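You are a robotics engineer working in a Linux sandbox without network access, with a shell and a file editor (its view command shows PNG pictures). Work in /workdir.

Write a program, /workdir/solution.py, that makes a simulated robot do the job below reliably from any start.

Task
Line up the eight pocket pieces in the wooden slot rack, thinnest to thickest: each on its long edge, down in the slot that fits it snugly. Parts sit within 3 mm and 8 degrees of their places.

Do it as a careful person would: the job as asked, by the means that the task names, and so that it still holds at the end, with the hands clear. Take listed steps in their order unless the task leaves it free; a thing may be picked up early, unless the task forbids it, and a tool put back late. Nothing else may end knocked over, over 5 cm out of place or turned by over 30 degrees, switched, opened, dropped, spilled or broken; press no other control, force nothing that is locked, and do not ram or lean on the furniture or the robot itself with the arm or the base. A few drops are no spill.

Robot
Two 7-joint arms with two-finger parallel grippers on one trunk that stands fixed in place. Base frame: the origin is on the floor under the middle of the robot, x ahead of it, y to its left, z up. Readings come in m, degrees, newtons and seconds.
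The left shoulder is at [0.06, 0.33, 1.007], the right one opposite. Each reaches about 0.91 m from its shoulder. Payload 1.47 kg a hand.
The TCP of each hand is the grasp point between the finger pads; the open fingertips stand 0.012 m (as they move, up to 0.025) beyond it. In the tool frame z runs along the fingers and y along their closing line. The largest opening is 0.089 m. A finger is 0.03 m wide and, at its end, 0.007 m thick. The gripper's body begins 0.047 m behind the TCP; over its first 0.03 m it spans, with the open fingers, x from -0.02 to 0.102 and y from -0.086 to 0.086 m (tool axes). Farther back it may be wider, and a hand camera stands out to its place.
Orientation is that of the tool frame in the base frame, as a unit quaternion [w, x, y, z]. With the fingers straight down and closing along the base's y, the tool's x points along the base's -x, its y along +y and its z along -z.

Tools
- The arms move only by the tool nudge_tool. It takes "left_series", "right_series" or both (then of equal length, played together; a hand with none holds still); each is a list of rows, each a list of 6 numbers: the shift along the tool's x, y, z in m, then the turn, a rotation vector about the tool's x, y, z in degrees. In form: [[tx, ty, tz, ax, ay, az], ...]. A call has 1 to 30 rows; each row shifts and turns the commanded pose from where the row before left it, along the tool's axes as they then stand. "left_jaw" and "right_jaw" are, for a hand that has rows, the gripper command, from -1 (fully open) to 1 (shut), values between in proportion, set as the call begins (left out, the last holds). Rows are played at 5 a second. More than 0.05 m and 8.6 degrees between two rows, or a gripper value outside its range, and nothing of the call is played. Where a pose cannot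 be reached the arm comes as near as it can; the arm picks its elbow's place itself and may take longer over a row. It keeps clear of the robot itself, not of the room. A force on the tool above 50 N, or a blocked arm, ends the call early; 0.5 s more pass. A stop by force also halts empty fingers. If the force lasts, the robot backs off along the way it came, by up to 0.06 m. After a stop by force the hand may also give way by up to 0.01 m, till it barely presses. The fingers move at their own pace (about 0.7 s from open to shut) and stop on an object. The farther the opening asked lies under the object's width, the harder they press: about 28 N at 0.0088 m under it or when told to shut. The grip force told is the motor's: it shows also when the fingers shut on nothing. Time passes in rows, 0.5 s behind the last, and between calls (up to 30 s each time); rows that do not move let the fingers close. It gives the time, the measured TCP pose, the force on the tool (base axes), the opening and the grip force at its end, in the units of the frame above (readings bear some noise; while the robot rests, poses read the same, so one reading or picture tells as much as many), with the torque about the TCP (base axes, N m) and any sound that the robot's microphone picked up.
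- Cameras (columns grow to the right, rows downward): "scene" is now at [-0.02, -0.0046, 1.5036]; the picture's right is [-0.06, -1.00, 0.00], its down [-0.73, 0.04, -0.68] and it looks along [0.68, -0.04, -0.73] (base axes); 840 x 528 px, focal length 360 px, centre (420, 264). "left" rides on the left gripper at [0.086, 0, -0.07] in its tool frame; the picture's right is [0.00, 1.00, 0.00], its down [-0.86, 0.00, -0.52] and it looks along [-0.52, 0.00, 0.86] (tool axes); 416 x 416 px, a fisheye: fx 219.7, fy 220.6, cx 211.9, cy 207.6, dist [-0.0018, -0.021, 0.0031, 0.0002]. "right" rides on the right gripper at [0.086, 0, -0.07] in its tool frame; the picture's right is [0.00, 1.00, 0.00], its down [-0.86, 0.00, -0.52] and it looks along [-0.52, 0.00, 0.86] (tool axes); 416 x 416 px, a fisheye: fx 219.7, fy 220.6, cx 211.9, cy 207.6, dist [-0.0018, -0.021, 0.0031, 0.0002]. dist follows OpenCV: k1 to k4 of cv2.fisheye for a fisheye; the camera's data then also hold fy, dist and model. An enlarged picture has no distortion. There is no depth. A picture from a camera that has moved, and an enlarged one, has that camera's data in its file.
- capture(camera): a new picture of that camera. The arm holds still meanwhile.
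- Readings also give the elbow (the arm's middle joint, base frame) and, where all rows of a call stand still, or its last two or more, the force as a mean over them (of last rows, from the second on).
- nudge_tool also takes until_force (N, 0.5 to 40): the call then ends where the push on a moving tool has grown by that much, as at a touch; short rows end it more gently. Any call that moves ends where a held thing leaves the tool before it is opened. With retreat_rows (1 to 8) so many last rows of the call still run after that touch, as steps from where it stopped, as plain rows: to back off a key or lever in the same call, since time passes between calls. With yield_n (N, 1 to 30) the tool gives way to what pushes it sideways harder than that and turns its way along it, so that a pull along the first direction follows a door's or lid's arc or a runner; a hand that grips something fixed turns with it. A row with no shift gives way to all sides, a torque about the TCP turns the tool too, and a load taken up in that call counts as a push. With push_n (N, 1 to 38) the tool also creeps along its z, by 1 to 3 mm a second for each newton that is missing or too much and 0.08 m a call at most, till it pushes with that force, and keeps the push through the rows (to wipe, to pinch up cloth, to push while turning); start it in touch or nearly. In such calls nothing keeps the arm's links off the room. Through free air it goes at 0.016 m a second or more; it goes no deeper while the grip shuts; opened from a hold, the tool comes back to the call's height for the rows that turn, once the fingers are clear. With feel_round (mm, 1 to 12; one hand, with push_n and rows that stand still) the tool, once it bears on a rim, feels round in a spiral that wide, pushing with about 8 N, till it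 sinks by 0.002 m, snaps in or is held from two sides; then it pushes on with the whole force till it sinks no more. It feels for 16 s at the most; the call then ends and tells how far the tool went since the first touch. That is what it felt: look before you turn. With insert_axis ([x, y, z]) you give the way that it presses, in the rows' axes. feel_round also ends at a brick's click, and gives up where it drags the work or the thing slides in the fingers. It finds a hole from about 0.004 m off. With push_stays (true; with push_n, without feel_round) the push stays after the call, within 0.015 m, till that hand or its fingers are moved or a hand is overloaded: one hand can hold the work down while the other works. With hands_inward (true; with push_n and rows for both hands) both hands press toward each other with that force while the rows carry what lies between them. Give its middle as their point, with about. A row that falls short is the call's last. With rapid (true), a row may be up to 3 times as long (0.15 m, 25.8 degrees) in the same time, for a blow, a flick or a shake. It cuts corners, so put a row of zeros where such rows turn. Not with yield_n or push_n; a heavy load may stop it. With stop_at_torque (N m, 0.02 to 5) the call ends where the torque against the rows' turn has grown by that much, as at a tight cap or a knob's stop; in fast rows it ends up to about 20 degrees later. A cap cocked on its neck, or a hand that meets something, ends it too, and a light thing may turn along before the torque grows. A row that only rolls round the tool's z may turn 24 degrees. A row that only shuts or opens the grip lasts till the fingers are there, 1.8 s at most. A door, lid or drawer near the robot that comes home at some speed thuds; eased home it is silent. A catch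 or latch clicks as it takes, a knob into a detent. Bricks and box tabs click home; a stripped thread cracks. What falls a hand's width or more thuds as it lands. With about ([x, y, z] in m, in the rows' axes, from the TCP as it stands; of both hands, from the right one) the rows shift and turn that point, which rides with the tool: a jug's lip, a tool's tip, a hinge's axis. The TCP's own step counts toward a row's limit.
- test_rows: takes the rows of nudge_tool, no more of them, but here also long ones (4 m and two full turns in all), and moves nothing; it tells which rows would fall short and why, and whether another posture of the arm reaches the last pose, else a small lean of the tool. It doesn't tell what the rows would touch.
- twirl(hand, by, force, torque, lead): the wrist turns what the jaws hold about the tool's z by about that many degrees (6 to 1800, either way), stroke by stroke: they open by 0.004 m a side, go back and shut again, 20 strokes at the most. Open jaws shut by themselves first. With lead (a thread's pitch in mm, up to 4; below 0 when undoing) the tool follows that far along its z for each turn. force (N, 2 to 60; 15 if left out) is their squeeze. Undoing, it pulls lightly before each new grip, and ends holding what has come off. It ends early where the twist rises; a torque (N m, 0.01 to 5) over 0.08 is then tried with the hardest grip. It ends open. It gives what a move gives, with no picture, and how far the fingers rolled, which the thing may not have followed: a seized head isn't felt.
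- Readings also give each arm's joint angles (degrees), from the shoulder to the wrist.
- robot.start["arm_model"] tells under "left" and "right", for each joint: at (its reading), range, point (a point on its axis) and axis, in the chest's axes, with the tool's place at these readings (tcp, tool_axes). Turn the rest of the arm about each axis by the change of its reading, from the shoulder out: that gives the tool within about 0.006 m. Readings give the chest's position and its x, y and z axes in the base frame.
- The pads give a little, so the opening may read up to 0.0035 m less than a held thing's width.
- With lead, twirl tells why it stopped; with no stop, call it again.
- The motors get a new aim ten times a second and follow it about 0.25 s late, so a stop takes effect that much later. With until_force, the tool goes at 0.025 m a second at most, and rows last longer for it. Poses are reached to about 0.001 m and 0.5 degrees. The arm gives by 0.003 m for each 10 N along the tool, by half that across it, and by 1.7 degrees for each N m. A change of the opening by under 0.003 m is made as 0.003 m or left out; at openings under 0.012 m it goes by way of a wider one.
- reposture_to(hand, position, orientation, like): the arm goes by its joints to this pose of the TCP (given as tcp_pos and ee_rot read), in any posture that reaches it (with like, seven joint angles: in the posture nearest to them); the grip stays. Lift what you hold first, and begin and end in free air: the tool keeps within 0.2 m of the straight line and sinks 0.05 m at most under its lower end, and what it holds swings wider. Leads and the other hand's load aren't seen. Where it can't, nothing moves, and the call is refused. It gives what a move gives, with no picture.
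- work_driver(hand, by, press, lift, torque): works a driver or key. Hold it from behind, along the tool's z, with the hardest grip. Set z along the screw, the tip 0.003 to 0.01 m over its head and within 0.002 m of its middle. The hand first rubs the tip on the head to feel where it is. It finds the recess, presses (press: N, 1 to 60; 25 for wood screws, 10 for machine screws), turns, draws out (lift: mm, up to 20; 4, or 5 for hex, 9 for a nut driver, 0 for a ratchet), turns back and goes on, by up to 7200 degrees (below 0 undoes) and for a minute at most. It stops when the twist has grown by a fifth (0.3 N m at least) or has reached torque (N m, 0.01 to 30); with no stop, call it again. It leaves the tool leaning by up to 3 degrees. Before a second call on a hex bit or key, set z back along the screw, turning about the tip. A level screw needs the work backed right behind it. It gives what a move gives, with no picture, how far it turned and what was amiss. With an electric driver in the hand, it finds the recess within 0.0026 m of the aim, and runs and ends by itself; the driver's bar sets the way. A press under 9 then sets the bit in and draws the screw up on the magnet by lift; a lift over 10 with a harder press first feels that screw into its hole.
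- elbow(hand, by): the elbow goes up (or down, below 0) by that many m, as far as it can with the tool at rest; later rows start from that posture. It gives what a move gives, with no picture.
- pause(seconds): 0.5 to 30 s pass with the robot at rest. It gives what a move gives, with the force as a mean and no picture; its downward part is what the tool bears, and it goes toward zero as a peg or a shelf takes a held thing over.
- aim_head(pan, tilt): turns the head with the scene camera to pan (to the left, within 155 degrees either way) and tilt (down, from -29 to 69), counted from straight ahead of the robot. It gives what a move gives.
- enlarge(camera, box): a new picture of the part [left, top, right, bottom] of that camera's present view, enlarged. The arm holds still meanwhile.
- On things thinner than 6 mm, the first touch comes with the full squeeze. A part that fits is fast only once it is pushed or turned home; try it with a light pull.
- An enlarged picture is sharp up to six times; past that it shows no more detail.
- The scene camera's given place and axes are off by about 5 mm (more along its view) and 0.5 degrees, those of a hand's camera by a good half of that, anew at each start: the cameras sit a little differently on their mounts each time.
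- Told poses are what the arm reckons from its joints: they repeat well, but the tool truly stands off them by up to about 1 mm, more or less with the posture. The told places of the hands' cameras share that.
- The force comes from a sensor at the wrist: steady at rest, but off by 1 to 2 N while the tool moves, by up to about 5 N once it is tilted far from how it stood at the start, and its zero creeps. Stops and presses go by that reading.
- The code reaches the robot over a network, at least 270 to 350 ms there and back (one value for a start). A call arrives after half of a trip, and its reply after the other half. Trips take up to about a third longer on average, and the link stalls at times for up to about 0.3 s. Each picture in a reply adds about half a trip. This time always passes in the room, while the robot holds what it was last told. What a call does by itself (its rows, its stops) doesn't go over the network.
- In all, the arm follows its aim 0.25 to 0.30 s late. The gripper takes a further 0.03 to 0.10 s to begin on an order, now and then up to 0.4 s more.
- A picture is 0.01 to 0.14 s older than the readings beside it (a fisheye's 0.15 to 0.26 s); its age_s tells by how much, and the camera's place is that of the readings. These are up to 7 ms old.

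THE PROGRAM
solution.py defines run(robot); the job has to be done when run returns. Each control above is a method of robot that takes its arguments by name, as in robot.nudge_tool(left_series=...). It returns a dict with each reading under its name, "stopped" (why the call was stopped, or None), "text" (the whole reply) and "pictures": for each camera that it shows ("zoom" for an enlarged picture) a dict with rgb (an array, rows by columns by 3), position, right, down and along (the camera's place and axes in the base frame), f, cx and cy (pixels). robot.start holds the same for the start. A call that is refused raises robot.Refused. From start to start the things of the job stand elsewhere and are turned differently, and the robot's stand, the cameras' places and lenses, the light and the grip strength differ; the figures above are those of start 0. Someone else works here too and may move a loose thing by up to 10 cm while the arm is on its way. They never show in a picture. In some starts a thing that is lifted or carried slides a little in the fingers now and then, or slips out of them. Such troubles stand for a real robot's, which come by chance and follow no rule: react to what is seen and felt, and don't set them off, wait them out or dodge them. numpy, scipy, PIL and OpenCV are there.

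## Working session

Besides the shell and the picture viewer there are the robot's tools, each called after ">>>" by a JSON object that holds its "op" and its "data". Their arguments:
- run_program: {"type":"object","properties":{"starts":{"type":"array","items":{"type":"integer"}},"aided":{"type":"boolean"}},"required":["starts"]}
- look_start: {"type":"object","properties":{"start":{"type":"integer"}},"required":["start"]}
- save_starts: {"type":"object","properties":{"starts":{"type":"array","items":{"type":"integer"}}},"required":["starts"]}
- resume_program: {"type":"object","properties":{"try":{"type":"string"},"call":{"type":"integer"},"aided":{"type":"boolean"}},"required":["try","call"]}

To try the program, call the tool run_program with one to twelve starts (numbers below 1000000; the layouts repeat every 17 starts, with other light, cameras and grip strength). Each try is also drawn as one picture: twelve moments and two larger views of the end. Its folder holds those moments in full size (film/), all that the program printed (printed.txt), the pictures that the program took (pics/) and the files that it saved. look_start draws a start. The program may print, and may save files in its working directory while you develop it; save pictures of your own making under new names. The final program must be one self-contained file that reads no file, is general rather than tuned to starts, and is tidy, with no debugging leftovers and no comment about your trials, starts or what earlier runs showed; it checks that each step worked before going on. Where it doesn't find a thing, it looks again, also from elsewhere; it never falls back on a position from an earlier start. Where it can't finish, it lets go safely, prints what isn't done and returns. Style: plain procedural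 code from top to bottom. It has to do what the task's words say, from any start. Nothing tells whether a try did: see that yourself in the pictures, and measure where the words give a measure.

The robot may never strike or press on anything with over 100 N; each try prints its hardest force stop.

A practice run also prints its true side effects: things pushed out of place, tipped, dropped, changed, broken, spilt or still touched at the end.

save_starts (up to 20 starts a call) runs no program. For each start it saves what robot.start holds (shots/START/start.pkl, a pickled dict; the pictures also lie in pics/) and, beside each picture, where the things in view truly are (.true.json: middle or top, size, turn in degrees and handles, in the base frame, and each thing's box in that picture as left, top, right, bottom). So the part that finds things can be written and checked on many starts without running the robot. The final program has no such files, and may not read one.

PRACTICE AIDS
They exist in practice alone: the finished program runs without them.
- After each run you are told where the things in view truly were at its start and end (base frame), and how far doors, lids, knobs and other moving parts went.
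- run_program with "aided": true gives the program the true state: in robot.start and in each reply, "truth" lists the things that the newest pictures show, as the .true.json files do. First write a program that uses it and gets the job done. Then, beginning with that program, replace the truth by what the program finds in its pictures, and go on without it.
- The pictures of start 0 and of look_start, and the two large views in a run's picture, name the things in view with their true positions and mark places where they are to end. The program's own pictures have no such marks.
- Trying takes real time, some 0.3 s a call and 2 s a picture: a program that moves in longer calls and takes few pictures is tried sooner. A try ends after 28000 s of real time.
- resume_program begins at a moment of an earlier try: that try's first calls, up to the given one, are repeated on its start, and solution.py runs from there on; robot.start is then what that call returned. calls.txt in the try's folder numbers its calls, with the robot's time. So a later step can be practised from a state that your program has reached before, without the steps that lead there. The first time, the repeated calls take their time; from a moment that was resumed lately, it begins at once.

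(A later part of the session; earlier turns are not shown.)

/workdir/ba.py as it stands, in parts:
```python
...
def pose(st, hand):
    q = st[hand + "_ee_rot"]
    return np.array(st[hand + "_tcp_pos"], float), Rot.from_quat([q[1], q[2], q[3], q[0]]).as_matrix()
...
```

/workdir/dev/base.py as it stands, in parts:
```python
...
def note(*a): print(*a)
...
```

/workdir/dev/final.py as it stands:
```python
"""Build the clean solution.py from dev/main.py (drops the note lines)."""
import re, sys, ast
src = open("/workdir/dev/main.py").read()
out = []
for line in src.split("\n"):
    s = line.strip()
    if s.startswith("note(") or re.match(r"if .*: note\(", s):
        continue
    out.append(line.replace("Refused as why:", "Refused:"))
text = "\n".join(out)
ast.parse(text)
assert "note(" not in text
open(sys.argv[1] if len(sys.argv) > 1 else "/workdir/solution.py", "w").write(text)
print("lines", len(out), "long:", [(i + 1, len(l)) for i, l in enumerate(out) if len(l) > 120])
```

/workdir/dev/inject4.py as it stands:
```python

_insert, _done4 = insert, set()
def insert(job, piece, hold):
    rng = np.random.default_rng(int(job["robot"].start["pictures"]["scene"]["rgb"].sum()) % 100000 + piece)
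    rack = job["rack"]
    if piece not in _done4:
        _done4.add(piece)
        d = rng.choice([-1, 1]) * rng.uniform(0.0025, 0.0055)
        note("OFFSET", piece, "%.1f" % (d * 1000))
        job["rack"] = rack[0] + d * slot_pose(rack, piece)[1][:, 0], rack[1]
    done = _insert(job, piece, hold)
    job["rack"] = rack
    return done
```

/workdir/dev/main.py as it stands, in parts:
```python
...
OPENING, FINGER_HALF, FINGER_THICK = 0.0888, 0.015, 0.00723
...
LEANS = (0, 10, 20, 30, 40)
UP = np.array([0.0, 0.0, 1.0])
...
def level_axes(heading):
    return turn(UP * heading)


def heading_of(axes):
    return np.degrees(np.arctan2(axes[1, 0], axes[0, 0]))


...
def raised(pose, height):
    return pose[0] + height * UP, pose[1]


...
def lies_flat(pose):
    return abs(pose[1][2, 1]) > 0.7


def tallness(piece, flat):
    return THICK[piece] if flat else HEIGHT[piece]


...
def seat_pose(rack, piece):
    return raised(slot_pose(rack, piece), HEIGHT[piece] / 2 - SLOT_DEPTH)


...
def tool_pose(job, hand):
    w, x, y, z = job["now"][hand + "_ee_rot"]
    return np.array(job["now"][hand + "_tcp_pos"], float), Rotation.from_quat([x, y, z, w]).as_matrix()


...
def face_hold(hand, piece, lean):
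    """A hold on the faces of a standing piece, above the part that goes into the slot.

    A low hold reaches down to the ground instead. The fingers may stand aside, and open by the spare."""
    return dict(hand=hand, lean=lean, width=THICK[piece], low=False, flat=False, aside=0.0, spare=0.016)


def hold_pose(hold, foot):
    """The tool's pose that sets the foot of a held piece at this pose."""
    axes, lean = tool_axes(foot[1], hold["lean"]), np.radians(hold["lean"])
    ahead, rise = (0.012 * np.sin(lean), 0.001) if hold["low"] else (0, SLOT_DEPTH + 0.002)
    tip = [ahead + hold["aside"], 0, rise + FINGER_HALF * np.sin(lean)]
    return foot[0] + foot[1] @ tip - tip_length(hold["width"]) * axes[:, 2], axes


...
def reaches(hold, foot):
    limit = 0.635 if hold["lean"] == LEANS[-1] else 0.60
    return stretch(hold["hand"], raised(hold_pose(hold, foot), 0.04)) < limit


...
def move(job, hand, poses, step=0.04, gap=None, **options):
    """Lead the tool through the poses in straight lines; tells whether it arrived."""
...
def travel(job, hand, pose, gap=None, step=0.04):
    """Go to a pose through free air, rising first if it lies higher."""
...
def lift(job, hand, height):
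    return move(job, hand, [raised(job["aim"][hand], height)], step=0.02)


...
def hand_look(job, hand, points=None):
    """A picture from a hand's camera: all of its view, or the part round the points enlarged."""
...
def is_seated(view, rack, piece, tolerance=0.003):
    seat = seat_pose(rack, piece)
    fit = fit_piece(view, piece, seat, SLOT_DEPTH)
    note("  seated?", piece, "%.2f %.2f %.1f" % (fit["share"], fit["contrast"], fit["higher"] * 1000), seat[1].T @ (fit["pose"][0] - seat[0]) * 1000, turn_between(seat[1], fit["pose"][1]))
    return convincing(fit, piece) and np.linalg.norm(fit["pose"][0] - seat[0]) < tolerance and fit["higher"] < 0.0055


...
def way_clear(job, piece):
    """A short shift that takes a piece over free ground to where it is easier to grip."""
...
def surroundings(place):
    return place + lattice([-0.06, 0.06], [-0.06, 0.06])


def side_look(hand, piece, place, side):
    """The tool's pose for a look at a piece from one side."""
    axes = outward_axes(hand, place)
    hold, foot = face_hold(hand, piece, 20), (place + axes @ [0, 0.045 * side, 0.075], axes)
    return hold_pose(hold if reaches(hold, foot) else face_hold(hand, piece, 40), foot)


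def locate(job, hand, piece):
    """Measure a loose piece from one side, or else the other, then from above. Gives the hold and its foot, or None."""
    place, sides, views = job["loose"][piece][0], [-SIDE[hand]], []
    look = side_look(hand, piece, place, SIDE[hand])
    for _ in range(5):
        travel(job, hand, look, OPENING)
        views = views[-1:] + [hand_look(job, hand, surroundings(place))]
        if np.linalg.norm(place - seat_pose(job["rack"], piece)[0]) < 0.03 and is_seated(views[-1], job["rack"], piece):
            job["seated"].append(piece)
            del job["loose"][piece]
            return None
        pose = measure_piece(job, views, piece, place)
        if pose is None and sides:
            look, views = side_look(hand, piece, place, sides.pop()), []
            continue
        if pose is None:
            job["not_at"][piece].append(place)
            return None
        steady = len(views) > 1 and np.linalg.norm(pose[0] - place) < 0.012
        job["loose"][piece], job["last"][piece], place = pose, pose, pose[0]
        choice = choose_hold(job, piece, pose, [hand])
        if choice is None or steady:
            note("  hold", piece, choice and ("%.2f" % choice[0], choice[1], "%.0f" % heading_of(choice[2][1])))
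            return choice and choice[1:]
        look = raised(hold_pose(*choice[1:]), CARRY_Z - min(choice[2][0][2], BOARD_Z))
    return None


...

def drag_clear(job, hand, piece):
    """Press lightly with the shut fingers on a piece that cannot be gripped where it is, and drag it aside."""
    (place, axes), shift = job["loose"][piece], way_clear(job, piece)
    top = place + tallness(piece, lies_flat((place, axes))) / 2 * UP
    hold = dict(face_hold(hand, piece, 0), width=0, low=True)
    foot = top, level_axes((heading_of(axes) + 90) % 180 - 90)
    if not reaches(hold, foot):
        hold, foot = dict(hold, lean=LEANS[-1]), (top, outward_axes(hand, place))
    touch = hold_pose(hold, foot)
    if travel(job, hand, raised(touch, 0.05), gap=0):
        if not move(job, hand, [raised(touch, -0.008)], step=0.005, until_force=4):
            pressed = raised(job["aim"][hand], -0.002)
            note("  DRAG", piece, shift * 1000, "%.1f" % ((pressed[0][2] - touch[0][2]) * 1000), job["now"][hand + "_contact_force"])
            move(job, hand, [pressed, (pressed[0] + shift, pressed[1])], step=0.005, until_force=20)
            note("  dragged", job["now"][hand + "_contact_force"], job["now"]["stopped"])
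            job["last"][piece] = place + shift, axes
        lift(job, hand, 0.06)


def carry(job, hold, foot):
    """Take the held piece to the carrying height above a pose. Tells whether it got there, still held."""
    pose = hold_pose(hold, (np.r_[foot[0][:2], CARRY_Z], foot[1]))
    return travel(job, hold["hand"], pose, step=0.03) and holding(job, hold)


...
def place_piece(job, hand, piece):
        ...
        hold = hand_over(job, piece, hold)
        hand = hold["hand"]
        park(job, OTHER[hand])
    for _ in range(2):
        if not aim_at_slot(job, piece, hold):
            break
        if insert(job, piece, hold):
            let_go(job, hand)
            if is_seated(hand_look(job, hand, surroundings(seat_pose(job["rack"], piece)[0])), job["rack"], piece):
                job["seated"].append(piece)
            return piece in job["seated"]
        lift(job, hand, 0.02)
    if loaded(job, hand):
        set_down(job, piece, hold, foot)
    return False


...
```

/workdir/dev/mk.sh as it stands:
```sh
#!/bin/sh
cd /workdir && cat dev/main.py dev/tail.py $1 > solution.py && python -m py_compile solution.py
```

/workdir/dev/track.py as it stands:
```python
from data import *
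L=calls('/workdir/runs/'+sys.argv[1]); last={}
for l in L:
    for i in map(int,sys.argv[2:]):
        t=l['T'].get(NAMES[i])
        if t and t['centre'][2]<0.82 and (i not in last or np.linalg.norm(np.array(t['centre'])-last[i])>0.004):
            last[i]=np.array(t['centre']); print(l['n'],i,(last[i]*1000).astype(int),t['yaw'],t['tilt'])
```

>>> {"op": "run_program", "data": {"starts": [4,12,5], "aided": true}}

```text
start 4: the program ran to its end; ended at 357 s after 171 calls; force stops 0; side effects: none; picture: runs/024_start4/film.png
truly, at the start (base frame, m): slot rack middle [0.661, 0.037, 0.775], turned -93.0 degrees; bottle opener middle [0.565, -0.295, 0.781], turned -82.0 degrees; key finder middle [0.654, 0.394, 0.783], turned -99.0 degrees; keyring light middle [0.655, -0.205, 0.781], turned 82.0 degrees; pocket loupe middle [0.559, 0.309, 0.783], turned -83.0 degrees; pocket compass middle [0.564, 0.399, 0.784], turned 91.0 degrees; pill case middle [0.655, -0.295, 0.782], turned -99.0 degrees; pocket tape measure middle [0.565, -0.205, 0.785], turned -87.0 degrees; pocket level middle [0.649, 0.304, 0.781], turned -97.0 degrees; line-up parts board middle [0.61, -0.25, 0.764], turned -90.0 degrees; line-up parts board middle [0.606, 0.352, 0.764], turned -93.0 degrees
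truly, at the end (base frame, m): slot rack middle [0.661, 0.037, 0.775], turned -93.0 degrees; bottle opener middle [0.679, 0.176, 0.796], turned -93.0 degrees; key finder middle [0.675, 0.144, 0.793], turned -92.0 degrees; keyring light middle [0.671, 0.109, 0.791], turned 87.0 degrees; pocket loupe middle [0.669, 0.072, 0.793], turned -93.0 degrees; pocket compass middle [0.669, 0.033, 0.794], turned 88.0 degrees; pill case middle [0.665, -0.008, 0.792], turned -93.0 degrees; pocket tape measure middle [0.664, -0.051, 0.795], turned -93.0 degrees; pocket level middle [0.663, -0.096, 0.791], turned -93.0 degrees; line-up parts board middle [0.606, 0.352, 0.764], turned -93.0 degrees
truly, parts that move: carabiner gate turns from 0 (shut) to 32 (open) degrees: -0 at the start, -0 to -0 on the way, -0 at the end; lifting lever turns from 0 (shut) to 38 (open) degrees: -0 at the start, -0 to -0 on the way, -0 at the end; gauge plunger slides from 0 (shut) to 30 (open) mm: -0 at the start, -0 to -0 on the way, -0 at the end; tare key slides from 0 (shut) to 2 (open) mm: -0 at the start, -0 to -0 on the way, -0 at the end; scale power key slides from 0 (shut) to 2 (open) mm: -0 at the start, -0 to -0 on the way, -0 at the end; orange pen thumb slider slides from 0 (shut) to 8 (open) mm: 0 at the start, 0 to 0 on the way, 0 at the end; white pen thumb slider slides from 0 (shut) to 8 (open) mm: 0 at the start, 0 to 0 on the way, 0 at the end
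All eight pieces stand in their slots.

start 12: the program ran to its end; ended at 307 s after 159 calls; force stops 0; side effects: none; picture: runs/024_start12/film.png
truly, at the start (base frame, m): slot rack middle [0.609, 0.01, 0.775], turned -86.0 degrees; bottle opener middle [0.548, -0.333, 0.781], turned -82.0 degrees; key finder middle [0.643, 0.377, 0.783], turned -99.0 degrees; keyring light middle [0.637, -0.242, 0.781], turned 82.0 degrees; pocket loupe middle [0.549, 0.292, 0.783], turned -83.0 degrees; pocket compass middle [0.553, 0.382, 0.784], turned 91.0 degrees; pill case middle [0.638, -0.332, 0.782], turned -99.0 degrees; pocket tape measure middle [0.547, -0.243, 0.785], turned -87.0 degrees; pocket level middle [0.639, 0.287, 0.781], turned -97.0 degrees; line-up parts board middle [0.593, -0.287, 0.764], turned -90.0 degrees; line-up parts board middle [0.596, 0.335, 0.764], turned -93.0 degrees
truly, at the end (base frame, m): slot rack middle [0.609, 0.01, 0.775], turned -86.0 degrees; bottle opener middle [0.609, 0.15, 0.791], turned -86.0 degrees; key finder middle [0.611, 0.117, 0.793], turned -86.0 degrees; keyring light middle [0.612, 0.082, 0.791], turned 94.0 degrees; pocket loupe middle [0.614, 0.046, 0.793], turned -86.0 degrees; pocket compass middle [0.619, 0.007, 0.794], turned 94.0 degrees; pill case middle [0.621, -0.035, 0.792], turned -86.0 degrees; pocket tape measure middle [0.623, -0.077, 0.795], turned -86.0 degrees; pocket level middle [0.627, -0.122, 0.791], turned -86.0 degrees; line-up parts board middle [0.596, 0.335, 0.764], turned -93.0 degrees; line-up parts board middle [0.593, -0.287, 0.764], turned -90.0 degrees
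truly, parts that move: carabiner gate turns from 0 (shut) to 32 (open) degrees: -0 at the start, -0 to -0 on the way, -0 at the end; lifting lever turns from 0 (shut) to 38 (open) degrees: -0 at the start, -0 to -0 on the way, -0 at the end; gauge plunger slides from 0 (shut) to 30 (open) mm: -0 at the start, -0 to -0 on the way, -0 at the end; tare key slides from 0 (shut) to 2 (open) mm: -0 at the start, -0 to -0 on the way, -0 at the end; scale power key slides from 0 (shut) to 2 (open) mm: -0 at the start, -0 to -0 on the way, -0 at the end
All eight pieces stand in their slots.

start 5: the program ran to its end; ended at 442 s after 196 calls; force stops 0; side effects: none; picture: runs/024_start5/film.png
truly, at the start (base frame, m): slot rack middle [0.697, 0.026, 0.778], turned -96.0 degrees; bottle opener middle [0.64, -0.289, 0.781], turned -82.0 degrees; key finder middle [0.762, 0.427, 0.783], turned -95.0 degrees; keyring light middle [0.729, -0.198, 0.781], turned 82.0 degrees; pocket loupe middle [0.673, 0.336, 0.783], turned -79.0 degrees; pocket compass middle [0.672, 0.426, 0.784], turned 95.0 degrees; pill case middle [0.73, -0.288, 0.782], turned -99.0 degrees; pocket tape measure middle [0.639, -0.199, 0.785], turned -87.0 degrees; pocket level middle [0.763, 0.337, 0.781], turned -93.0 degrees
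truly, at the end (base frame, m): slot rack middle [0.696, 0.025, 0.778], turned -96.0 degrees; bottle opener middle [0.718, 0.164, 0.791], turned -96.0 degrees; key finder middle [0.716, 0.132, 0.794], turned -96.0 degrees; keyring light middle [0.712, 0.096, 0.793], turned 84.0 degrees; pocket loupe middle [0.707, 0.06, 0.795], turned -96.0 degrees; pocket compass middle [0.702, 0.022, 0.797], turned 84.0 degrees; pill case middle [0.699, -0.02, 0.796], turned -96.0 degrees; pocket tape measure middle [0.695, -0.062, 0.799], turned -96.0 degrees; pocket level middle [0.689, -0.108, 0.797], turned -96.0 degrees
truly, parts that move: carabiner gate turns from 0 (shut) to 32 (open) degrees: -0 at the start, -0 to -0 on the way, -0 at the end; lifting lever turns from 0 (shut) to 38 (open) degrees: -0 at the start, -0 to -0 on the way, -0 at the end; tare key slides from 0 (shut) to 2 (open) mm: -0 at the start, -0 to -0 on the way, -0 at the end; scale power key slides from 0 (shut) to 2 (open) mm: -0 at the start, -0 to -0 on the way, -0 at the end; orange pen thumb slider slides from 0 (shut) to 8 (open) mm: 0 at the start, 0 to 0 on the way, 0 at the end
All eight pieces stand in their slots.
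```

```bash
cd /workdir && for r in 024_start4 024_start12 024_start5; do echo == $r; grep -E "OFFSET|  down|FEEL|seated\?|SURVEY" runs/$r/notes.txt | sed 's/  */ /g' | cut -c1-110 | awk '/OFFSET/{printf "\n"} {printf "%s | ", $0}' | sed 's/\[[0-9]*\] //g; s/down \(\[[^]]*\]\) \[[^]]*\]/d\1/g' | cut -c1-420; echo; done
```

```text
== 024_start4
SURVEY False seated {0: ([570, -296, 781], 'up'), 1: ([658, 406, 783], 'up'), 2: ([661, -204, 782], 'up | 
OFFSET 7 2.8 | d[-1.13 -0.41 0.04] | seated? 7 0.97 0.72 -0.6 [1.74 0.16 0. ] [-0.43 -0.51 -1.03] | 
OFFSET 4 4.3 | d[-0.39 -0.11 8.07] | d[-0.18 -0.4 8.17] | FEEL [-2.51 0.31 -0.13] stopped in row 1 (left hand): it sank and bears again, or is held from two sides; | seated? 4 1.00 0.63 -0.9 [1.28 0.78 0. ] [ 1.87 0.09 -0.43] | 
OFFSET 3 -3.2 | d[2.27 0.27 0.35] | seated? 3 1.00 0.24 3.0 [0.42 0.28 0. ] [ 1.07 0.23 -0.55] | 
OFFSET 1 4.9 | d[ 0.28 -0.28 10.19] | d[ 0.09 -0.39 10.09] | FEEL [-3.22 -0.22 1.09] stopped in row 1 (left hand): it sank and bears again, or is held from two sides; | seated? 1 0.99 0.94 1.8 [ 0.86 -0.06 -0. ] [ 0.1 -0.01 0.59] | 
OFFSET 0 4.4 | d[-0.83 0.06 12.63] | d[-0.33 0.09 11.73] | FEEL [-5.14 0.19 3.03] stopped in row 1 (right hand): it sank and bears again, or is held from two sides | seated? 0 0.99 0.89 2.6 [ 3.34 -0.19 -0. ] [ 0.23 -0.1 -0.43] | seated? 7 0.95 0.90 1.1 [ 0.15 -2.6 0. ] [ 4.81 -2.7 -0.22] | seated? 4 0.85 0.55 0.5 [0.28 0.55 0. ] [ 2.22 -1.35 0.27] | seated? 3 0.95 0.15 0.5 [ 0.27 -0.67 -0. ] [-5.33 -1.16 -1.08] | se
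OFFSET 2 -4.8 | d[1.99 0.12 8.71] | d[ 3.9 0.04 -0.09] | seated? 2 0.98 0.86 -0.5 [-0.29 0.03 0. ] [-0.14 -0.07 -0.64] | 
OFFSET 5 -4.3 | d[ 0.78 -0.5 10.83] | d[ 3.37 -0.14 0.24] | seated? 5 1.00 0.60 1.0 [ 1.38 -1.12 -0. ] [-1.22 0.1 0.35] | 
OFFSET 6 4.7 | d[-0.93 0.12 5.22] | seated? 6 0.95 0.50 0.5 [0.48 0.67 0. ] [ 1.25 0.01 -0.17] | seated? 7 0.83 0.80 0.2 [ 4.58 -2.34 0. ] [5.7 0.33 1.05] | seated? 4 0.86 0.55 0.5 [ 2.37 0.73 -0. ] [ 2.31 -1.26 2.39] | seated? 3 0.97 0.15 0.5 [ 1.09 -0.49 0. ] [-5. -1.25 0.82] | seated? 1 0.84 0.60 0.2 [-1.46 0.29 0. ] [-5.85 -0.31 1.9 ] | seated? 0 0.83 0.52 0.1 [-1.71 1.15 0. ] [-8.64 -0.66 3.22] | seated? 2 0.99 

== 024_start12
SURVEY False seated {0: ([562, -318, 781], 'up'), 1: ([664, 404, 783], 'up'), 2: ([653, -226, 781], 'up | 
OFFSET 7 3.8 | d[-1.14 -0.29 11.17] | d[-1.12 0.01 11.07] | FEEL [-2.25 0.99 0.37] stopped in row 1 (left hand): it sank and bears again, or is held from two sides;  | seated? 7 1.00 0.80 0.3 [ 1.71 0.14 -0. ] [ 0.23 -0.14 -0.29] | 
OFFSET 4 4.6 | d[0.34 0.12 9.37] | d[0.23 0.03 9.27] | FEEL [-2.63 0.72 0.17] stopped in row 1 (left hand): it sank and bears again, or is held from two sides;  | seated? 4 0.92 0.40 0.5 [ 1.06 0.71 -0. ] [ 1.47 0.62 -0.58] | 
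OFFSET 3 -3.4 | d[2.3 0.87 0.51] | seated? 3 0.95 0.13 2.6 [ 0.23 0.09 -0. ] [-1.07 0.75 -0.27] | 
OFFSET 1 2.9 | d[-1.36 -0.18 0.99] | seated? 1 1.00 0.95 1.7 [ 0.83 -0.43 0. ] [-0.02 -0.15 -0.02] | 
OFFSET 0 5.0 | d[-0.44 0.37 10.08] | d[-0.43 0.47 9.88] | FEEL [-3.41 -0.64 -0.42] stopped in row 1 (right hand): it sank and bears again, or is held from two sid | seated? 0 0.96 0.87 -0.1 [ 1.33 -0.2 0. ] [-0.12 -0.2 0.3 ] | 
OFFSET 2 -4.1 | d[ 2.39 -0.03 8.36] | d[ 4.28 -0.25 -0.34] | seated? 2 1.00 0.71 1.2 [ 1.01 -0.22 0. ] [-3.09 0.29 -0.13] | 
OFFSET 5 3.9 | d[-0.67 0.54 10.17] | d[-0.87 0.56 10.07] | FEEL [-2.15 -0.56 0.17] stopped in row 1 (right hand): it sank and bears again, or is held from two side | seated? 5 0.88 0.46 2.9 [ 0.46 -0.69 0. ] [-2.22 0.84 0.27] | 
OFFSET 6 4.6 | d[-1.14 0.38 6.2 ] | seated? 6 0.93 0.38 1.4 [ 0.71 0.6 -0. ] [ 1.83 0.28 -0.6 ] | seated? 7 0.94 0.85 1.1 [ 0.84 -1.74 0. ] [ 4.55 -2.53 0.29] | seated? 4 0.92 0.32 0.6 [ 1.15 -0.22 0. ] [ 1.61 -1.59 0.37] | seated? 3 0.95 0.17 0.5 [ 1.09 -1. 0. ] [-4.55 -1.32 -0.32] | seated? 1 0.88 0.79 0.2 [1.03 0.17 0. ] [-1.61 -0.58 0.18] | seated? 0 0.87 0.74 0.3 [ 1.74 2.48 -0. ] [ 6.2 -0.94 0.91] | seated? 2 1

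== 024_start5
SURVEY False seated {0: ([658, -292, 781], 'up'), 1: ([771, 434, 783], 'up'), 2: ([747, -198, 782], 'up | 
OFFSET 7 -2.6 | d[2.28 0.13 9.51] | d[ 1.81 -0.21 8.4 ] | FEEL [-0.76 -1.52 4.59] None | d[-1.17 -1.47 4.79] | seated? 7 1.00 0.75 0.3 [-1.93 -2.2 -0.03] [-4.75 0.08 -0.75] | 
OFFSET 4 -5.2 | d[3.38 0.22 1.54] | seated? 4 0.97 0.55 0.8 [-0.84 0.69 0.01] [ 3.53 -0.15 -0.73] | 
OFFSET 3 -3.7 | d[2.52 0.19 0.49] | seated? 3 1.00 0.13 4.0 [0.03 0.03 0. ] [ 0.8 0.53 -0.24] | 
OFFSET 1 5.3 | d[ 0.08 -0.22 9.67] | d[-0.1 -0.44 9.47] | FEEL [-3.08 0.25 0.37] stopped in row 1 (left hand): it sank and bears again, or is held from two sides;  | seated? 1 0.97 0.94 2.1 [1.02 0.21 0. ] [-0.36 0.13 -0.08] | 
OFFSET 2 3.1 | d[-0.99 -0.38 8.94] | d[-0.92 -0.16 8.74] | FEEL [-2.23 -0.92 0.93] stopped in row 1 (right hand): it sank and bears again, or is held from two side | seated? 2 0.98 0.86 0.6 [ 0.95 -1.05 -0.01] [-3.89 0.08 -0.54] | seated? 7 0.92 0.92 0.7 [ 0.77 -2.84 0. ] [ 3.23 -2.01 -1.29] | seated? 4 0.76 0.40 0.4 [ 0.92 -0.23 0. ] [-1.42 -1.4 -2.02] | seated? 3 0.85 0.11 0.2 [ 1.02 -0.55 0. ] [-3.88 -0.39 -1.27] 
OFFSET 5 5.2 | d[-0.41 0.79 11.76] | d[-0.01 0.84 11.76] | FEEL [-4.55 -0.74 0.84] stopped in row 1 (right hand): it sank and bears again, or is held from two side | seated? 5 1.00 0.55 0.8 [1.1 0.09 0. ] [-1.13 0.13 -0.31] | 
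OFFSET 6 -4.5 | d[ 2.72 -0.79 7.7 ] | d[ 2.68 -0.38 7.3 ] | FEEL [4.81 0.35 7.41] stopped in row 1 (right hand): it sank and bears again, or is held from two sides; | seated? 6 0.97 0.39 -0.9 [ 0.75 -0.1 -0. ] [-1.33 -0.63 0.16] | seated? 7 0.95 0.96 1.2 [ 0.13 -3.68 0. ] [-2.1 -1.89 -2.22] | seated? 4 0.82 0.34 0.5 [0.55 1.12 0. ] [ 3.36 -1.44 0.37] | seated? 3 0.93 0.12 0.2 [ 0.96 -0.24 0. ] [-2.22 -0.55 -1.37] | s
OFFSET 0 -5.1 | d[ 0.88 0.21 10.29] | d[ 1.27 0.35 10.19] | FEEL [ 4.93 0.08 -1.21] stopped in row 1 (left hand): it sank and bears again, or is held from two sides | seated? 0 0.95 0.95 -0.0 [ 0.2 -0.27 -0. ] [ 0.13 -0.05 -0.12] | seated? 7 0.97 0.94 0.7 [ 0.01 -3.01 -0. ] [ 2.95 -1.93 -1.32] | seated? 4 0.82 0.34 0.5 [0.55 1.1 0. ] [ 3.4 -1.43 0.32] | seated? 3 0.85 0.11 0.2 [0.93 0.93 0. ] [ 1.7 -0.57 0.95] | seat
```

```bash
cd /workdir && python - <<'EOF'
import re, glob, numpy as np
z=[]
for f in sorted(glob.glob("runs/0*/notes.txt")):
    if f[5:8] not in ("018","019","021","023"): continue
    for m in re.finditer(r"\]   down \[(.*?)\]", open(f).read()):
        z.append(float(m[1].split()[2]))
z=np.array(z); print(len(z), np.histogram(z, bins=[-9,-3,-2,-1.5,-1,-.5,0,.5,1,1.5,2,3,4,6,8,20]))
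EOF
cd dev && python track.py 024_start4 0 | tail -20
```

```text
313 (array([ 0,  0,  0,  1, 16, 42, 69, 55, 31, 29, 19,  9, 10, 11, 21]), array([-9. , -3. , -2. , -1.5, -1. , -0.5,  0. ,  0.5,  1. ,  1.5,  2. ,
        3. ,  4. ,  6. ,  8. , 20. ]))
1 0 [ 565 -295  781] -82.0 0
96 0 [681 177 811] -92.0 1
100 0 [680 176 802] -93.0 1
102 0 [679 176 796] -93.0 15
```

```bash
cd /workdir && python - <<'EOF'
p = "dev/main.py"
s = open(p).read()
def rep(a, b):
    global s
    assert s.count(a) == 1, (s.count(a), a)
    s = s.replace(a, b)
a = s.index("def drag_clear"); b = s.index("def carry(")
s = s[:a] + '''def drag_clear(job, hand, piece):
    """Press lightly with the shut fingers on a piece that cannot be gripped where it is, and drag it aside."""
    (place, axes), shift = job["loose"][piece], way_clear(job, piece)
    if touch_top(job, hand, piece, (place, axes)) < 0.02:
        pressed = raised(job["aim"][hand], -0.002)
        move(job, hand, [pressed, (pressed[0] + shift, pressed[1])], step=0.005, until_force=20)
        note("  DRAG", piece, shift * 1000, job["now"][hand + "_contact_force"], job["now"]["stopped"])
        job["last"][piece] = place + shift, axes
    lift(job, hand, 0.06)


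''' + s[b:]
rep('''def side_look(hand, piece, place, side):''', '''def touch_top(job, hand, piece, pose):
    """Lower the shut fingers onto a piece. Gives how much higher its top is than at this pose, or infinity."""
    top = pose[0] + UP * tallness(piece, lies_flat(pose)) / 2, level_axes((heading_of(pose[1]) + 90) % 180 - 90)
    holds = [dict(face_hold(hand, piece, lean), width=0, low=True) for lean in LEANS]
    touch = hold_pose(next((hold for hold in holds if reaches(hold, top)), holds[-1]), top)
    if not travel(job, hand, raised(touch, 0.025), gap=0):
        return np.inf
    move(job, hand, [raised(touch, -0.008)], step=0.005, until_force=5)
    note("  touch", piece, next((hold["lean"] for hold in holds if reaches(hold, top)), 99), "%.1f" % ((tool_pose(job, hand)[0][2] - touch[0][2]) * 1000), bool(job["now"]["stopped"]))
    return tool_pose(job, hand)[0][2] - touch[0][2] if job["now"]["stopped"] else np.inf


def confirm_seated(job, hand, piece, view):
    """Count a piece as seated if it shows in its slot and its top is as low to the touch as it should be."""
    if is_seated(view, job["rack"], piece):
        if touch_top(job, hand, piece, seat_pose(job["rack"], piece)) < 0.002:
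            job["seated"].append(piece)
            job["loose"].pop(piece, None)
        lift(job, hand, 0.04)
    return piece in job["seated"]


def side_look(hand, piece, place, side):''')
rep('''    for _ in range(5):
        travel(job, hand, look, OPENING)
        views = views[-1:] + [hand_look(job, hand, surroundings(place))]
        if np.linalg.norm(place - seat_pose(job["rack"], piece)[0]) < 0.03 and is_seated(views[-1], job["rack"], piece):
            job["seated"].append(piece)
            del job["loose"][piece]
            return None
''', '''    for _ in range(5):
        travel(job, hand, look, OPENING)
        views = views[-1:] + [hand_look(job, hand, surroundings(place))]
        at_slot = np.linalg.norm(place - seat_pose(job["rack"], piece)[0]) < 0.03
        if at_slot and confirm_seated(job, hand, piece, views[-1]):
            return None
''')
rep('''            if is_seated(hand_look(job, hand, surroundings(seat_pose(job["rack"], piece)[0])), job["rack"], piece):
                job["seated"].append(piece)
            return piece in job["seated"]
''', '''            view = hand_look(job, hand, surroundings(seat_pose(job["rack"], piece)[0]))
            return confirm_seated(job, hand, piece, view)
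''')
open(p, "w").write(s)
EOF
sed -i 's/rng.uniform(0.0025, 0.0055)/rng.uniform(0.003, 0.007)/' dev/inject4.py
python dev/final.py dev/clean.py && dev/mk.sh dev/inject4.py && echo built
```

```text
lines 1215 long: []
built
```

>>> {"op": "run_program", "data": {"starts": [4,13,5,1,15], "aided": true}}

```text
start 4: the program ran to its end; ended at 380 s after 183 calls; force stops 0; side effects: none; picture: runs/025_start4/film.png
truly, at the start (base frame, m): slot rack middle [0.661, 0.037, 0.775], turned -93.0 degrees; bottle opener middle [0.565, -0.295, 0.781], turned -82.0 degrees; key finder middle [0.654, 0.394, 0.783], turned -99.0 degrees; keyring light middle [0.655, -0.205, 0.781], turned 82.0 degrees; pocket loupe middle [0.559, 0.309, 0.783], turned -83.0 degrees; pocket compass middle [0.564, 0.399, 0.784], turned 91.0 degrees; pill case middle [0.655, -0.295, 0.782], turned -99.0 degrees; pocket tape measure middle [0.565, -0.205, 0.785], turned -87.0 degrees; pocket level middle [0.649, 0.304, 0.781], turned -97.0 degrees; line-up parts board middle [0.61, -0.25, 0.764], turned -90.0 degrees; line-up parts board middle [0.606, 0.352, 0.764], turned -93.0 degrees
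truly, at the end (base frame, m): slot rack middle [0.66, 0.037, 0.775], turned -93.0 degrees; bottle opener middle [0.675, 0.177, 0.791], turned -93.0 degrees; key finder middle [0.674, 0.144, 0.793], turned -93.0 degrees; keyring light middle [0.672, 0.108, 0.791], turned 87.0 degrees; pocket loupe middle [0.67, 0.072, 0.793], turned -93.0 degrees; pocket compass middle [0.669, 0.033, 0.794], turned 87.0 degrees; pill case middle [0.666, -0.008, 0.792], turned -93.0 degrees; pocket tape measure middle [0.665, -0.051, 0.795], turned -93.0 degrees; pocket level middle [0.662, -0.096, 0.791], turned -93.0 degrees; line-up parts board middle [0.606, 0.352, 0.764], turned -93.0 degrees
truly, parts that move: carabiner gate turns from 0 (shut) to 32 (open) degrees: -0 at the start, -0 to -0 on the way, -0 at the end; lifting lever turns from 0 (shut) to 38 (open) degrees: -0 at the start, -0 to -0 on the way, -0 at the end; gauge plunger slides from 0 (shut) to 30 (open) mm: -0 at the start, -0 to -0 on the way, -0 at the end; tare key slides from 0 (shut) to 2 (open) mm: -0 at the start, -0 to -0 on the way, -0 at the end; scale power key slides from 0 (shut) to 2 (open) mm: -0 at the start, -0 to -0 on the way, -0 at the end; orange pen thumb slider slides from 0 (shut) to 8 (open) mm: 0 at the start, 0 to 0 on the way, 0 at the end; white pen thumb slider slides from 0 (shut) to 8 (open) mm: 0 at the start, 0 to 0 on the way, 0 at the end
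All eight pieces stand in their slots.

start 13: the program ran to its end; ended at 413 s after 198 calls; force stops 0; side effects: none; picture: runs/025_start13/film.png
truly, at the start (base frame, m): slot rack middle [0.727, -0.048, 0.775], turned -100.0 degrees; bottle opener middle [0.657, -0.42, 0.781], turned -75.0 degrees; key finder middle [0.74, 0.306, 0.783], turned -100.0 degrees; keyring light middle [0.736, -0.32, 0.781], turned 89.0 degrees; pocket loupe middle [0.643, 0.223, 0.783], turned -84.0 degrees; pocket compass middle [0.65, 0.312, 0.784], turned 90.0 degrees; pill case middle [0.746, -0.41, 0.782], turned -92.0 degrees; pocket tape measure middle [0.646, -0.331, 0.785], turned -80.0 degrees; pocket level middle [0.733, 0.216, 0.781], turned -98.0 degrees
truly, at the end (base frame, m): slot rack middle [0.726, -0.047, 0.775], turned -101.0 degrees; bottle opener middle [0.76, 0.088, 0.791], turned -101.0 degrees; key finder middle [0.754, 0.056, 0.793], turned -100.0 degrees; keyring light middle [0.746, 0.022, 0.791], turned 79.0 degrees; pocket loupe middle [0.74, -0.015, 0.793], turned -101.0 degrees; pocket compass middle [0.732, -0.053, 0.794], turned 79.0 degrees; pill case middle [0.726, -0.093, 0.792], turned -101.0 degrees; pocket tape measure middle [0.718, -0.135, 0.795], turned -101.0 degrees; pocket level middle [0.709, -0.18, 0.791], turned -101.0 degrees
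truly, parts that move: carabiner gate turns from 0 (shut) to 32 (open) degrees: -0 at the start, -0 to -0 on the way, -0 at the end; lifting lever turns from 0 (shut) to 38 (open) degrees: -0 at the start, -0 to -0 on the way, -0 at the end; gauge plunger slides from 0 (shut) to 30 (open) mm: -0 at the start, -0 to -0 on the way, -0 at the end; tare key slides from 0 (shut) to 2 (open) mm: -0 at the start, -0 to -0 on the way, -0 at the end; scale power key slides from 0 (shut) to 2 (open) mm: -0 at the start, -0 to -0 on the way, -0 at the end; fob light button slides from 0 (shut) to 2 (open) mm: -0 at the start, -0 to -0 on the way, -0 at the end
All eight pieces stand in their slots.

start 5: the program ran to its end; ended at 454 s after 208 calls; force stops 0; side effects: none; picture: runs/025_start5/film.png
truly, at the start (base frame, m): slot rack middle [0.697, 0.026, 0.778], turned -96.0 degrees; bottle opener middle [0.64, -0.289, 0.781], turned -82.0 degrees; key finder middle [0.762, 0.427, 0.783], turned -95.0 degrees; keyring light middle [0.729, -0.198, 0.781], turned 82.0 degrees; pocket loupe middle [0.673, 0.336, 0.783], turned -79.0 degrees; pocket compass middle [0.672, 0.426, 0.784], turned 95.0 degrees; pill case middle [0.73, -0.288, 0.782], turned -99.0 degrees; pocket tape measure middle [0.639, -0.199, 0.785], turned -87.0 degrees; pocket level middle [0.763, 0.337, 0.781], turned -93.0 degrees
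truly, at the end (base frame, m): slot rack middle [0.697, 0.026, 0.778], turned -96.0 degrees; bottle opener middle [0.719, 0.164, 0.791], turned -96.0 degrees; key finder middle [0.716, 0.132, 0.794], turned -96.0 degrees; keyring light middle [0.713, 0.097, 0.793], turned 84.0 degrees; pocket loupe middle [0.708, 0.06, 0.795], turned -96.0 degrees; pocket compass middle [0.703, 0.021, 0.797], turned 85.0 degrees; pill case middle [0.7, -0.019, 0.796], turned -96.0 degrees; pocket tape measure middle [0.695, -0.062, 0.799], turned -96.0 degrees; pocket level middle [0.691, -0.107, 0.797], turned -96.0 degrees
truly, parts that move: carabiner gate turns from 0 (shut) to 32 (open) degrees: -0 at the start, -0 to -0 on the way, -0 at the end; lifting lever turns from 0 (shut) to 38 (open) degrees: -0 at the start, -0 to -0 on the way, -0 at the end; tare key slides from 0 (shut) to 2 (open) mm: -0 at the start, -0 to -0 on the way, -0 at the end; scale power key slides from 0 (shut) to 2 (open) mm: -0 at the start, -0 to -0 on the way, -0 at the end; orange pen thumb slider slides from 0 (shut) to 8 (open) mm: 0 at the start, 0 to 0 on the way, 0 at the end
All eight pieces stand in their slots.

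start 1: the program ran to its end; ended at 1326 s after 574 calls; force stops 0; side effects: none; picture: runs/025_start1/film.png
truly, at the start (base frame, m): slot rack middle [0.542, -0.04, 0.778], turned 77.0 degrees; bottle opener middle [0.498, -0.355, 0.781], turned -81.0 degrees; key finder middle [0.603, 0.317, 0.783], turned -107.0 degrees; keyring light middle [0.585, -0.262, 0.781], turned 83.0 degrees; pocket loupe middle [0.497, 0.246, 0.783], turned -91.0 degrees; pocket compass middle [0.515, 0.334, 0.784], turned 83.0 degrees; pill case middle [0.588, -0.352, 0.782], turned -98.0 degrees; pocket tape measure middle [0.495, -0.265, 0.785], turned -86.0 degrees; pocket level middle [0.586, 0.229, 0.781], turned -105.0 degrees; line-up parts board middle [0.541, -0.308, 0.764], turned -89.0 degrees; line-up parts board middle [0.55, 0.281, 0.764], turned -101.0 degrees; steel carabiner middle [0.719, -0.379, 0.767], turned -82.0 degrees; capsule cap middle [0.72, -0.447, 0.802], turned -90.0 degrees; pill capsule middle [0.72, -0.447, 0.782], turned -90.0 degrees; orange slider pen middle [0.763, -0.402, 0.769], turned -86.0 degrees
truly, at the end (base frame, m): slot rack middle [0.545, -0.04, 0.778], turned 77.0 degrees; bottle opener middle [0.507, -0.174, 0.796], turned -102.0 degrees; key finder middle [0.514, -0.143, 0.798], turned -103.0 degrees; keyring light middle [0.522, -0.109, 0.796], turned 77.0 degrees; pocket loupe middle [0.528, -0.072, 0.796], turned -103.0 degrees; pocket compass middle [0.538, -0.034, 0.797], turned 77.0 degrees; pill case middle [0.547, 0.005, 0.795], turned -103.0 degrees; pocket tape measure middle [0.557, 0.048, 0.796], turned -103.0 degrees; pocket level middle [0.565, 0.092, 0.792], turned -103.0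 degrees; line-up parts board middle [0.543, -0.308, 0.764], turned -89.0 degrees; capsule cap middle [0.72, -0.447, 0.802], turned -90.0 degrees; yellow fob light middle [0.717, -0.489, 0.768], turned -29.0 degrees; fob light button middle [0.726, -0.494, 0.773], slid to -0.0 (shut 0.0, open 0.002); pill capsule middle [0.72, -0.447, 0.782], turned -90.0 degrees; digital caliper middle [0.732, 0.641, 0.763], turned -88.0 degrees; line-up parts board middle [0.55, 0.281, 0.764], turned -101.0 degrees
truly, parts that move: caliper slider slides from 0 (shut) to 150 (open) mm: -0 at the start, -0 to -0 on the way, -0 at the end; fob light button slides from 0 (shut) to 2 (open) mm: -0 at the start, -0 to -0 on the way, -0 at the end; carabiner gate turns from 0 (shut) to 32 (open) degrees: -0 at the start, -0 to -0 on the way, -0 at the end; orange pen thumb slider slides from 0 (shut) to 8 (open) mm: 0 at the start, 0 to 0 on the way, 0 at the end; tare key slides from 0 (shut) to 2 (open) mm: -0 at the start, -0 to -0 on the way, -0 at the end; lifting lever turns from 0 (shut) to 38 (open) degrees: -0 at the start, -0 to -0 on the way, -0 at the end; gauge plunger slides from 0 (shut) to 30 (open) mm: -0 at the start, -0 to -0 on the way, -0 at the end; scale power key slides from 0 (shut) to 2 (open) mm: -0 at the start, -0 to -0 on the way, -0 at the end
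Not in its slot: bottle opener

start 15: the program ran to its end; ended at 460 s after 216 calls; force stops 0; side effects: none; picture: runs/025_start15/film.png
truly, at the start (base frame, m): slot rack middle [0.739, 0.041, 0.775], turned -86.0 degrees; bottle opener middle [0.638, -0.327, 0.781], turned -81.0 degrees; key finder middle [0.744, 0.402, 0.783], turned -86.0 degrees; keyring light middle [0.726, -0.236, 0.781], turned 83.0 degrees; pocket loupe middle [0.671, 0.297, 0.783], turned -70.0 degrees; pocket compass middle [0.655, 0.386, 0.784], turned 104.0 degrees; pill case middle [0.728, -0.326, 0.782], turned -98.0 degrees; pocket tape measure middle [0.636, -0.237, 0.785], turned -86.0 degrees; pocket level middle [0.76, 0.313, 0.781], turned -84.0 degrees
truly, at the end (base frame, m): slot rack middle [0.737, 0.041, 0.775], turned -85.0 degrees; bottle opener middle [0.734, 0.182, 0.791], turned -85.0 degrees; key finder middle [0.736, 0.149, 0.793], turned -86.0 degrees; keyring light middle [0.74, 0.114, 0.791], turned 94.0 degrees; pocket loupe middle [0.742, 0.076, 0.793], turned -85.0 degrees; pocket compass middle [0.746, 0.038, 0.794], turned 95.0 degrees; pill case middle [0.749, -0.003, 0.792], turned -85.0 degrees; pocket tape measure middle [0.752, -0.045, 0.795], turned -86.0 degrees; pocket level middle [0.755, -0.091, 0.791], turned -85.0 degrees
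truly, parts that move: carabiner gate turns from 0 (shut) to 32 (open) degrees: -0 at the start, -0 to -0 on the way, -0 at the end; lifting lever turns from 0 (shut) to 38 (open) degrees: -0 at the start, -0 to -0 on the way, -0 at the end; gauge plunger slides from 0 (shut) to 30 (open) mm: -0 at the start, -0 to -0 on the way, -0 at the end; tare key slides from 0 (shut) to 2 (open) mm: -0 at the start, -0 to -0 on the way, -0 at the end; scale power key slides from 0 (shut) to 2 (open) mm: -0 at the start, -0 to -0 on the way, -0 at the end; orange pen thumb slider slides from 0 (shut) to 8 (open) mm: 0 at the start, 0 to 0 on the way, 0 at the end
All eight pieces stand in their slots.
```

```bash
cd /workdir && for r in 025_start4 025_start13 025_start5 025_start1 025_start15; do echo == $r; grep -E "  touch" runs/$r/notes.txt | awk '{printf "%s/l%s:%s%s ", $3,$4,$5,($6=="True"?"":"!")}'; echo; done; grep -E "OFFSET|  down|FEEL|  touch|shift|fit_rack" runs/025_start1/notes.txt | sed 's/  */ /g' | cut -c1-90 | sed -n '/OFFSET 0/,$p' | head -40; grep -E "shift|fit_rack" runs/025_start1/notes.txt | head -4
```

```text
== 025_start4
7/l20:-1.0 4/l10:-0.2 3/l0:-0.0 1/l0:-0.2 0/l40:0.6 2/l30:0.6 5/l10:0.0 6/l10:-0.6 
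== 025_start13
0/l40:-0.4 2/l40:-0.3 5/l20:-0.0 6/l10:-0.5 7/l40:-0.7 4/l30:-0.4 3/l30:-0.6 1/l20:-0.5 
== 025_start5
7/l30:1.1 4/l20:0.3 3/l10:0.3 1/l10:-0.1 2/l40:-0.4 5/l20:0.5 6/l10:0.5 0/l10:-0.6 
== 025_start1
1/l0:1.6 3/l0:0.8 4/l0:0.9 7/l0:-0.2 6/l0:-0.3 5/l0:-0.0 2/l0:1.1 0/l0:2.3 0/l0:3.9 0/l0:3.7 0/l10:4.1 0/l10:4.1 0/l0:3.9 0/l0:3.9 0/l0:3.7 0/l10:4.4 0/l10:4.4 0/l10:4.6 0/l0:4.3 0/l0:4.5 0/l10:4.8 0/l10:4.8 0/l0:4.3 0/l0:4.4 0/l0:4.5 0/l0:4.4 0/l10:4.7 0/l10:4.5 0/l10:4.7 0/l0:4.2 0/l0:4.2 0/l0:4.5 0/l0:4.4 0/l10:4.6 0/l10:4.5 0/l0:4.3 0/l0:4.5 0/l0:4.3 0/l0:4.6 0/l0:4.2 0/l10:4.7 0/l10:4.7 0/l0:4.3 0/l0:4.4 
== 025_start15
7/l40:-0.7 4/l30:-0.5 3/l20:-0.5 1/l10:-0.2 2/l40:-0.6 5/l30:-0.4 6/l20:-0.9 0/l10:-0.5 
[189] OFFSET 0 4.0
[192] down [-0.29 0.37 10.81] [-0.3, 0.3, -0.2]
[193] down [-0.24 0.59 10.81] [-0.6, 0.2, 0.5]
[194] FEEL [-2.48 -0.7 1.7 ] stopped in row 1 (right hand): it sank and bears again, or is
[199] touch 0 0 2.3 True
[207] fit_rack 0.41 [ 0.38 0.22 0.39 -0.81 0.02] 8 17 5 14
[207] shift [ 6.38 -1.78 0. ] [ 0. 0.02 -2.81]
[213] touch 0 0 3.9 True
[218] touch 0 0 3.7 True
[231] touch 0 10 4.1 True
[236] touch 0 10 4.1 True
[250] touch 0 0 3.9 True
[255] touch 0 0 3.9 True
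[260] touch 0 0 3.7 True
[281] touch 0 10 4.4 True
[286] touch 0 10 4.4 True
[293] fit_rack 1.00 [-1.22 0.18 0.02 -0. 0. ] 3 3 16 16
[295] down [-0.02 -0.54 4.55] [0.5, -1.7, 0.6]
[300] touch 0 10 4.6 True
[310] touch 0 0 4.3 True
[315] touch 0 0 4.5 True
[328] touch 0 10 4.8 True
[333] touch 0 10 4.8 True
[346] touch 0 0 4.3 True
[351] touch 0 0 4.4 True
[356] touch 0 0 4.5 True
[361] touch 0 0 4.4 True
[382] touch 0 10 4.7 True
[387] touch 0 10 4.5 True
[392] touch 0 10 4.7 True
[405] touch 0 0 4.2 True
[410] touch 0 0 4.2 True
[413] touch 0 0 4.5 True
[426] touch 0 0 4.4 True
[439] touch 0 10 4.6 True
[444] touch 0 10 4.5 True
[466] touch 0 0 4.3 True
[481] touch 0 0 4.5 True
[496] touch 0 0 4.3 True
[499] touch 0 0 4.6 True
[23] fit_rack 1.00 [1.71 0.62 0.35 0.85 0.42] 48 48 208 208
[23] shift [-10.29   2.62   0.  ] [ 0.    0.42 -1.15]
[33] fit_rack 0.96 [ 0.1  -0.12  1.04 -0.41  0.01] 17 17 74 80
[55] fit_rack 1.00 [ 0.37 -0.04  0.92  0.03  0.01] 15 15 73 73
```

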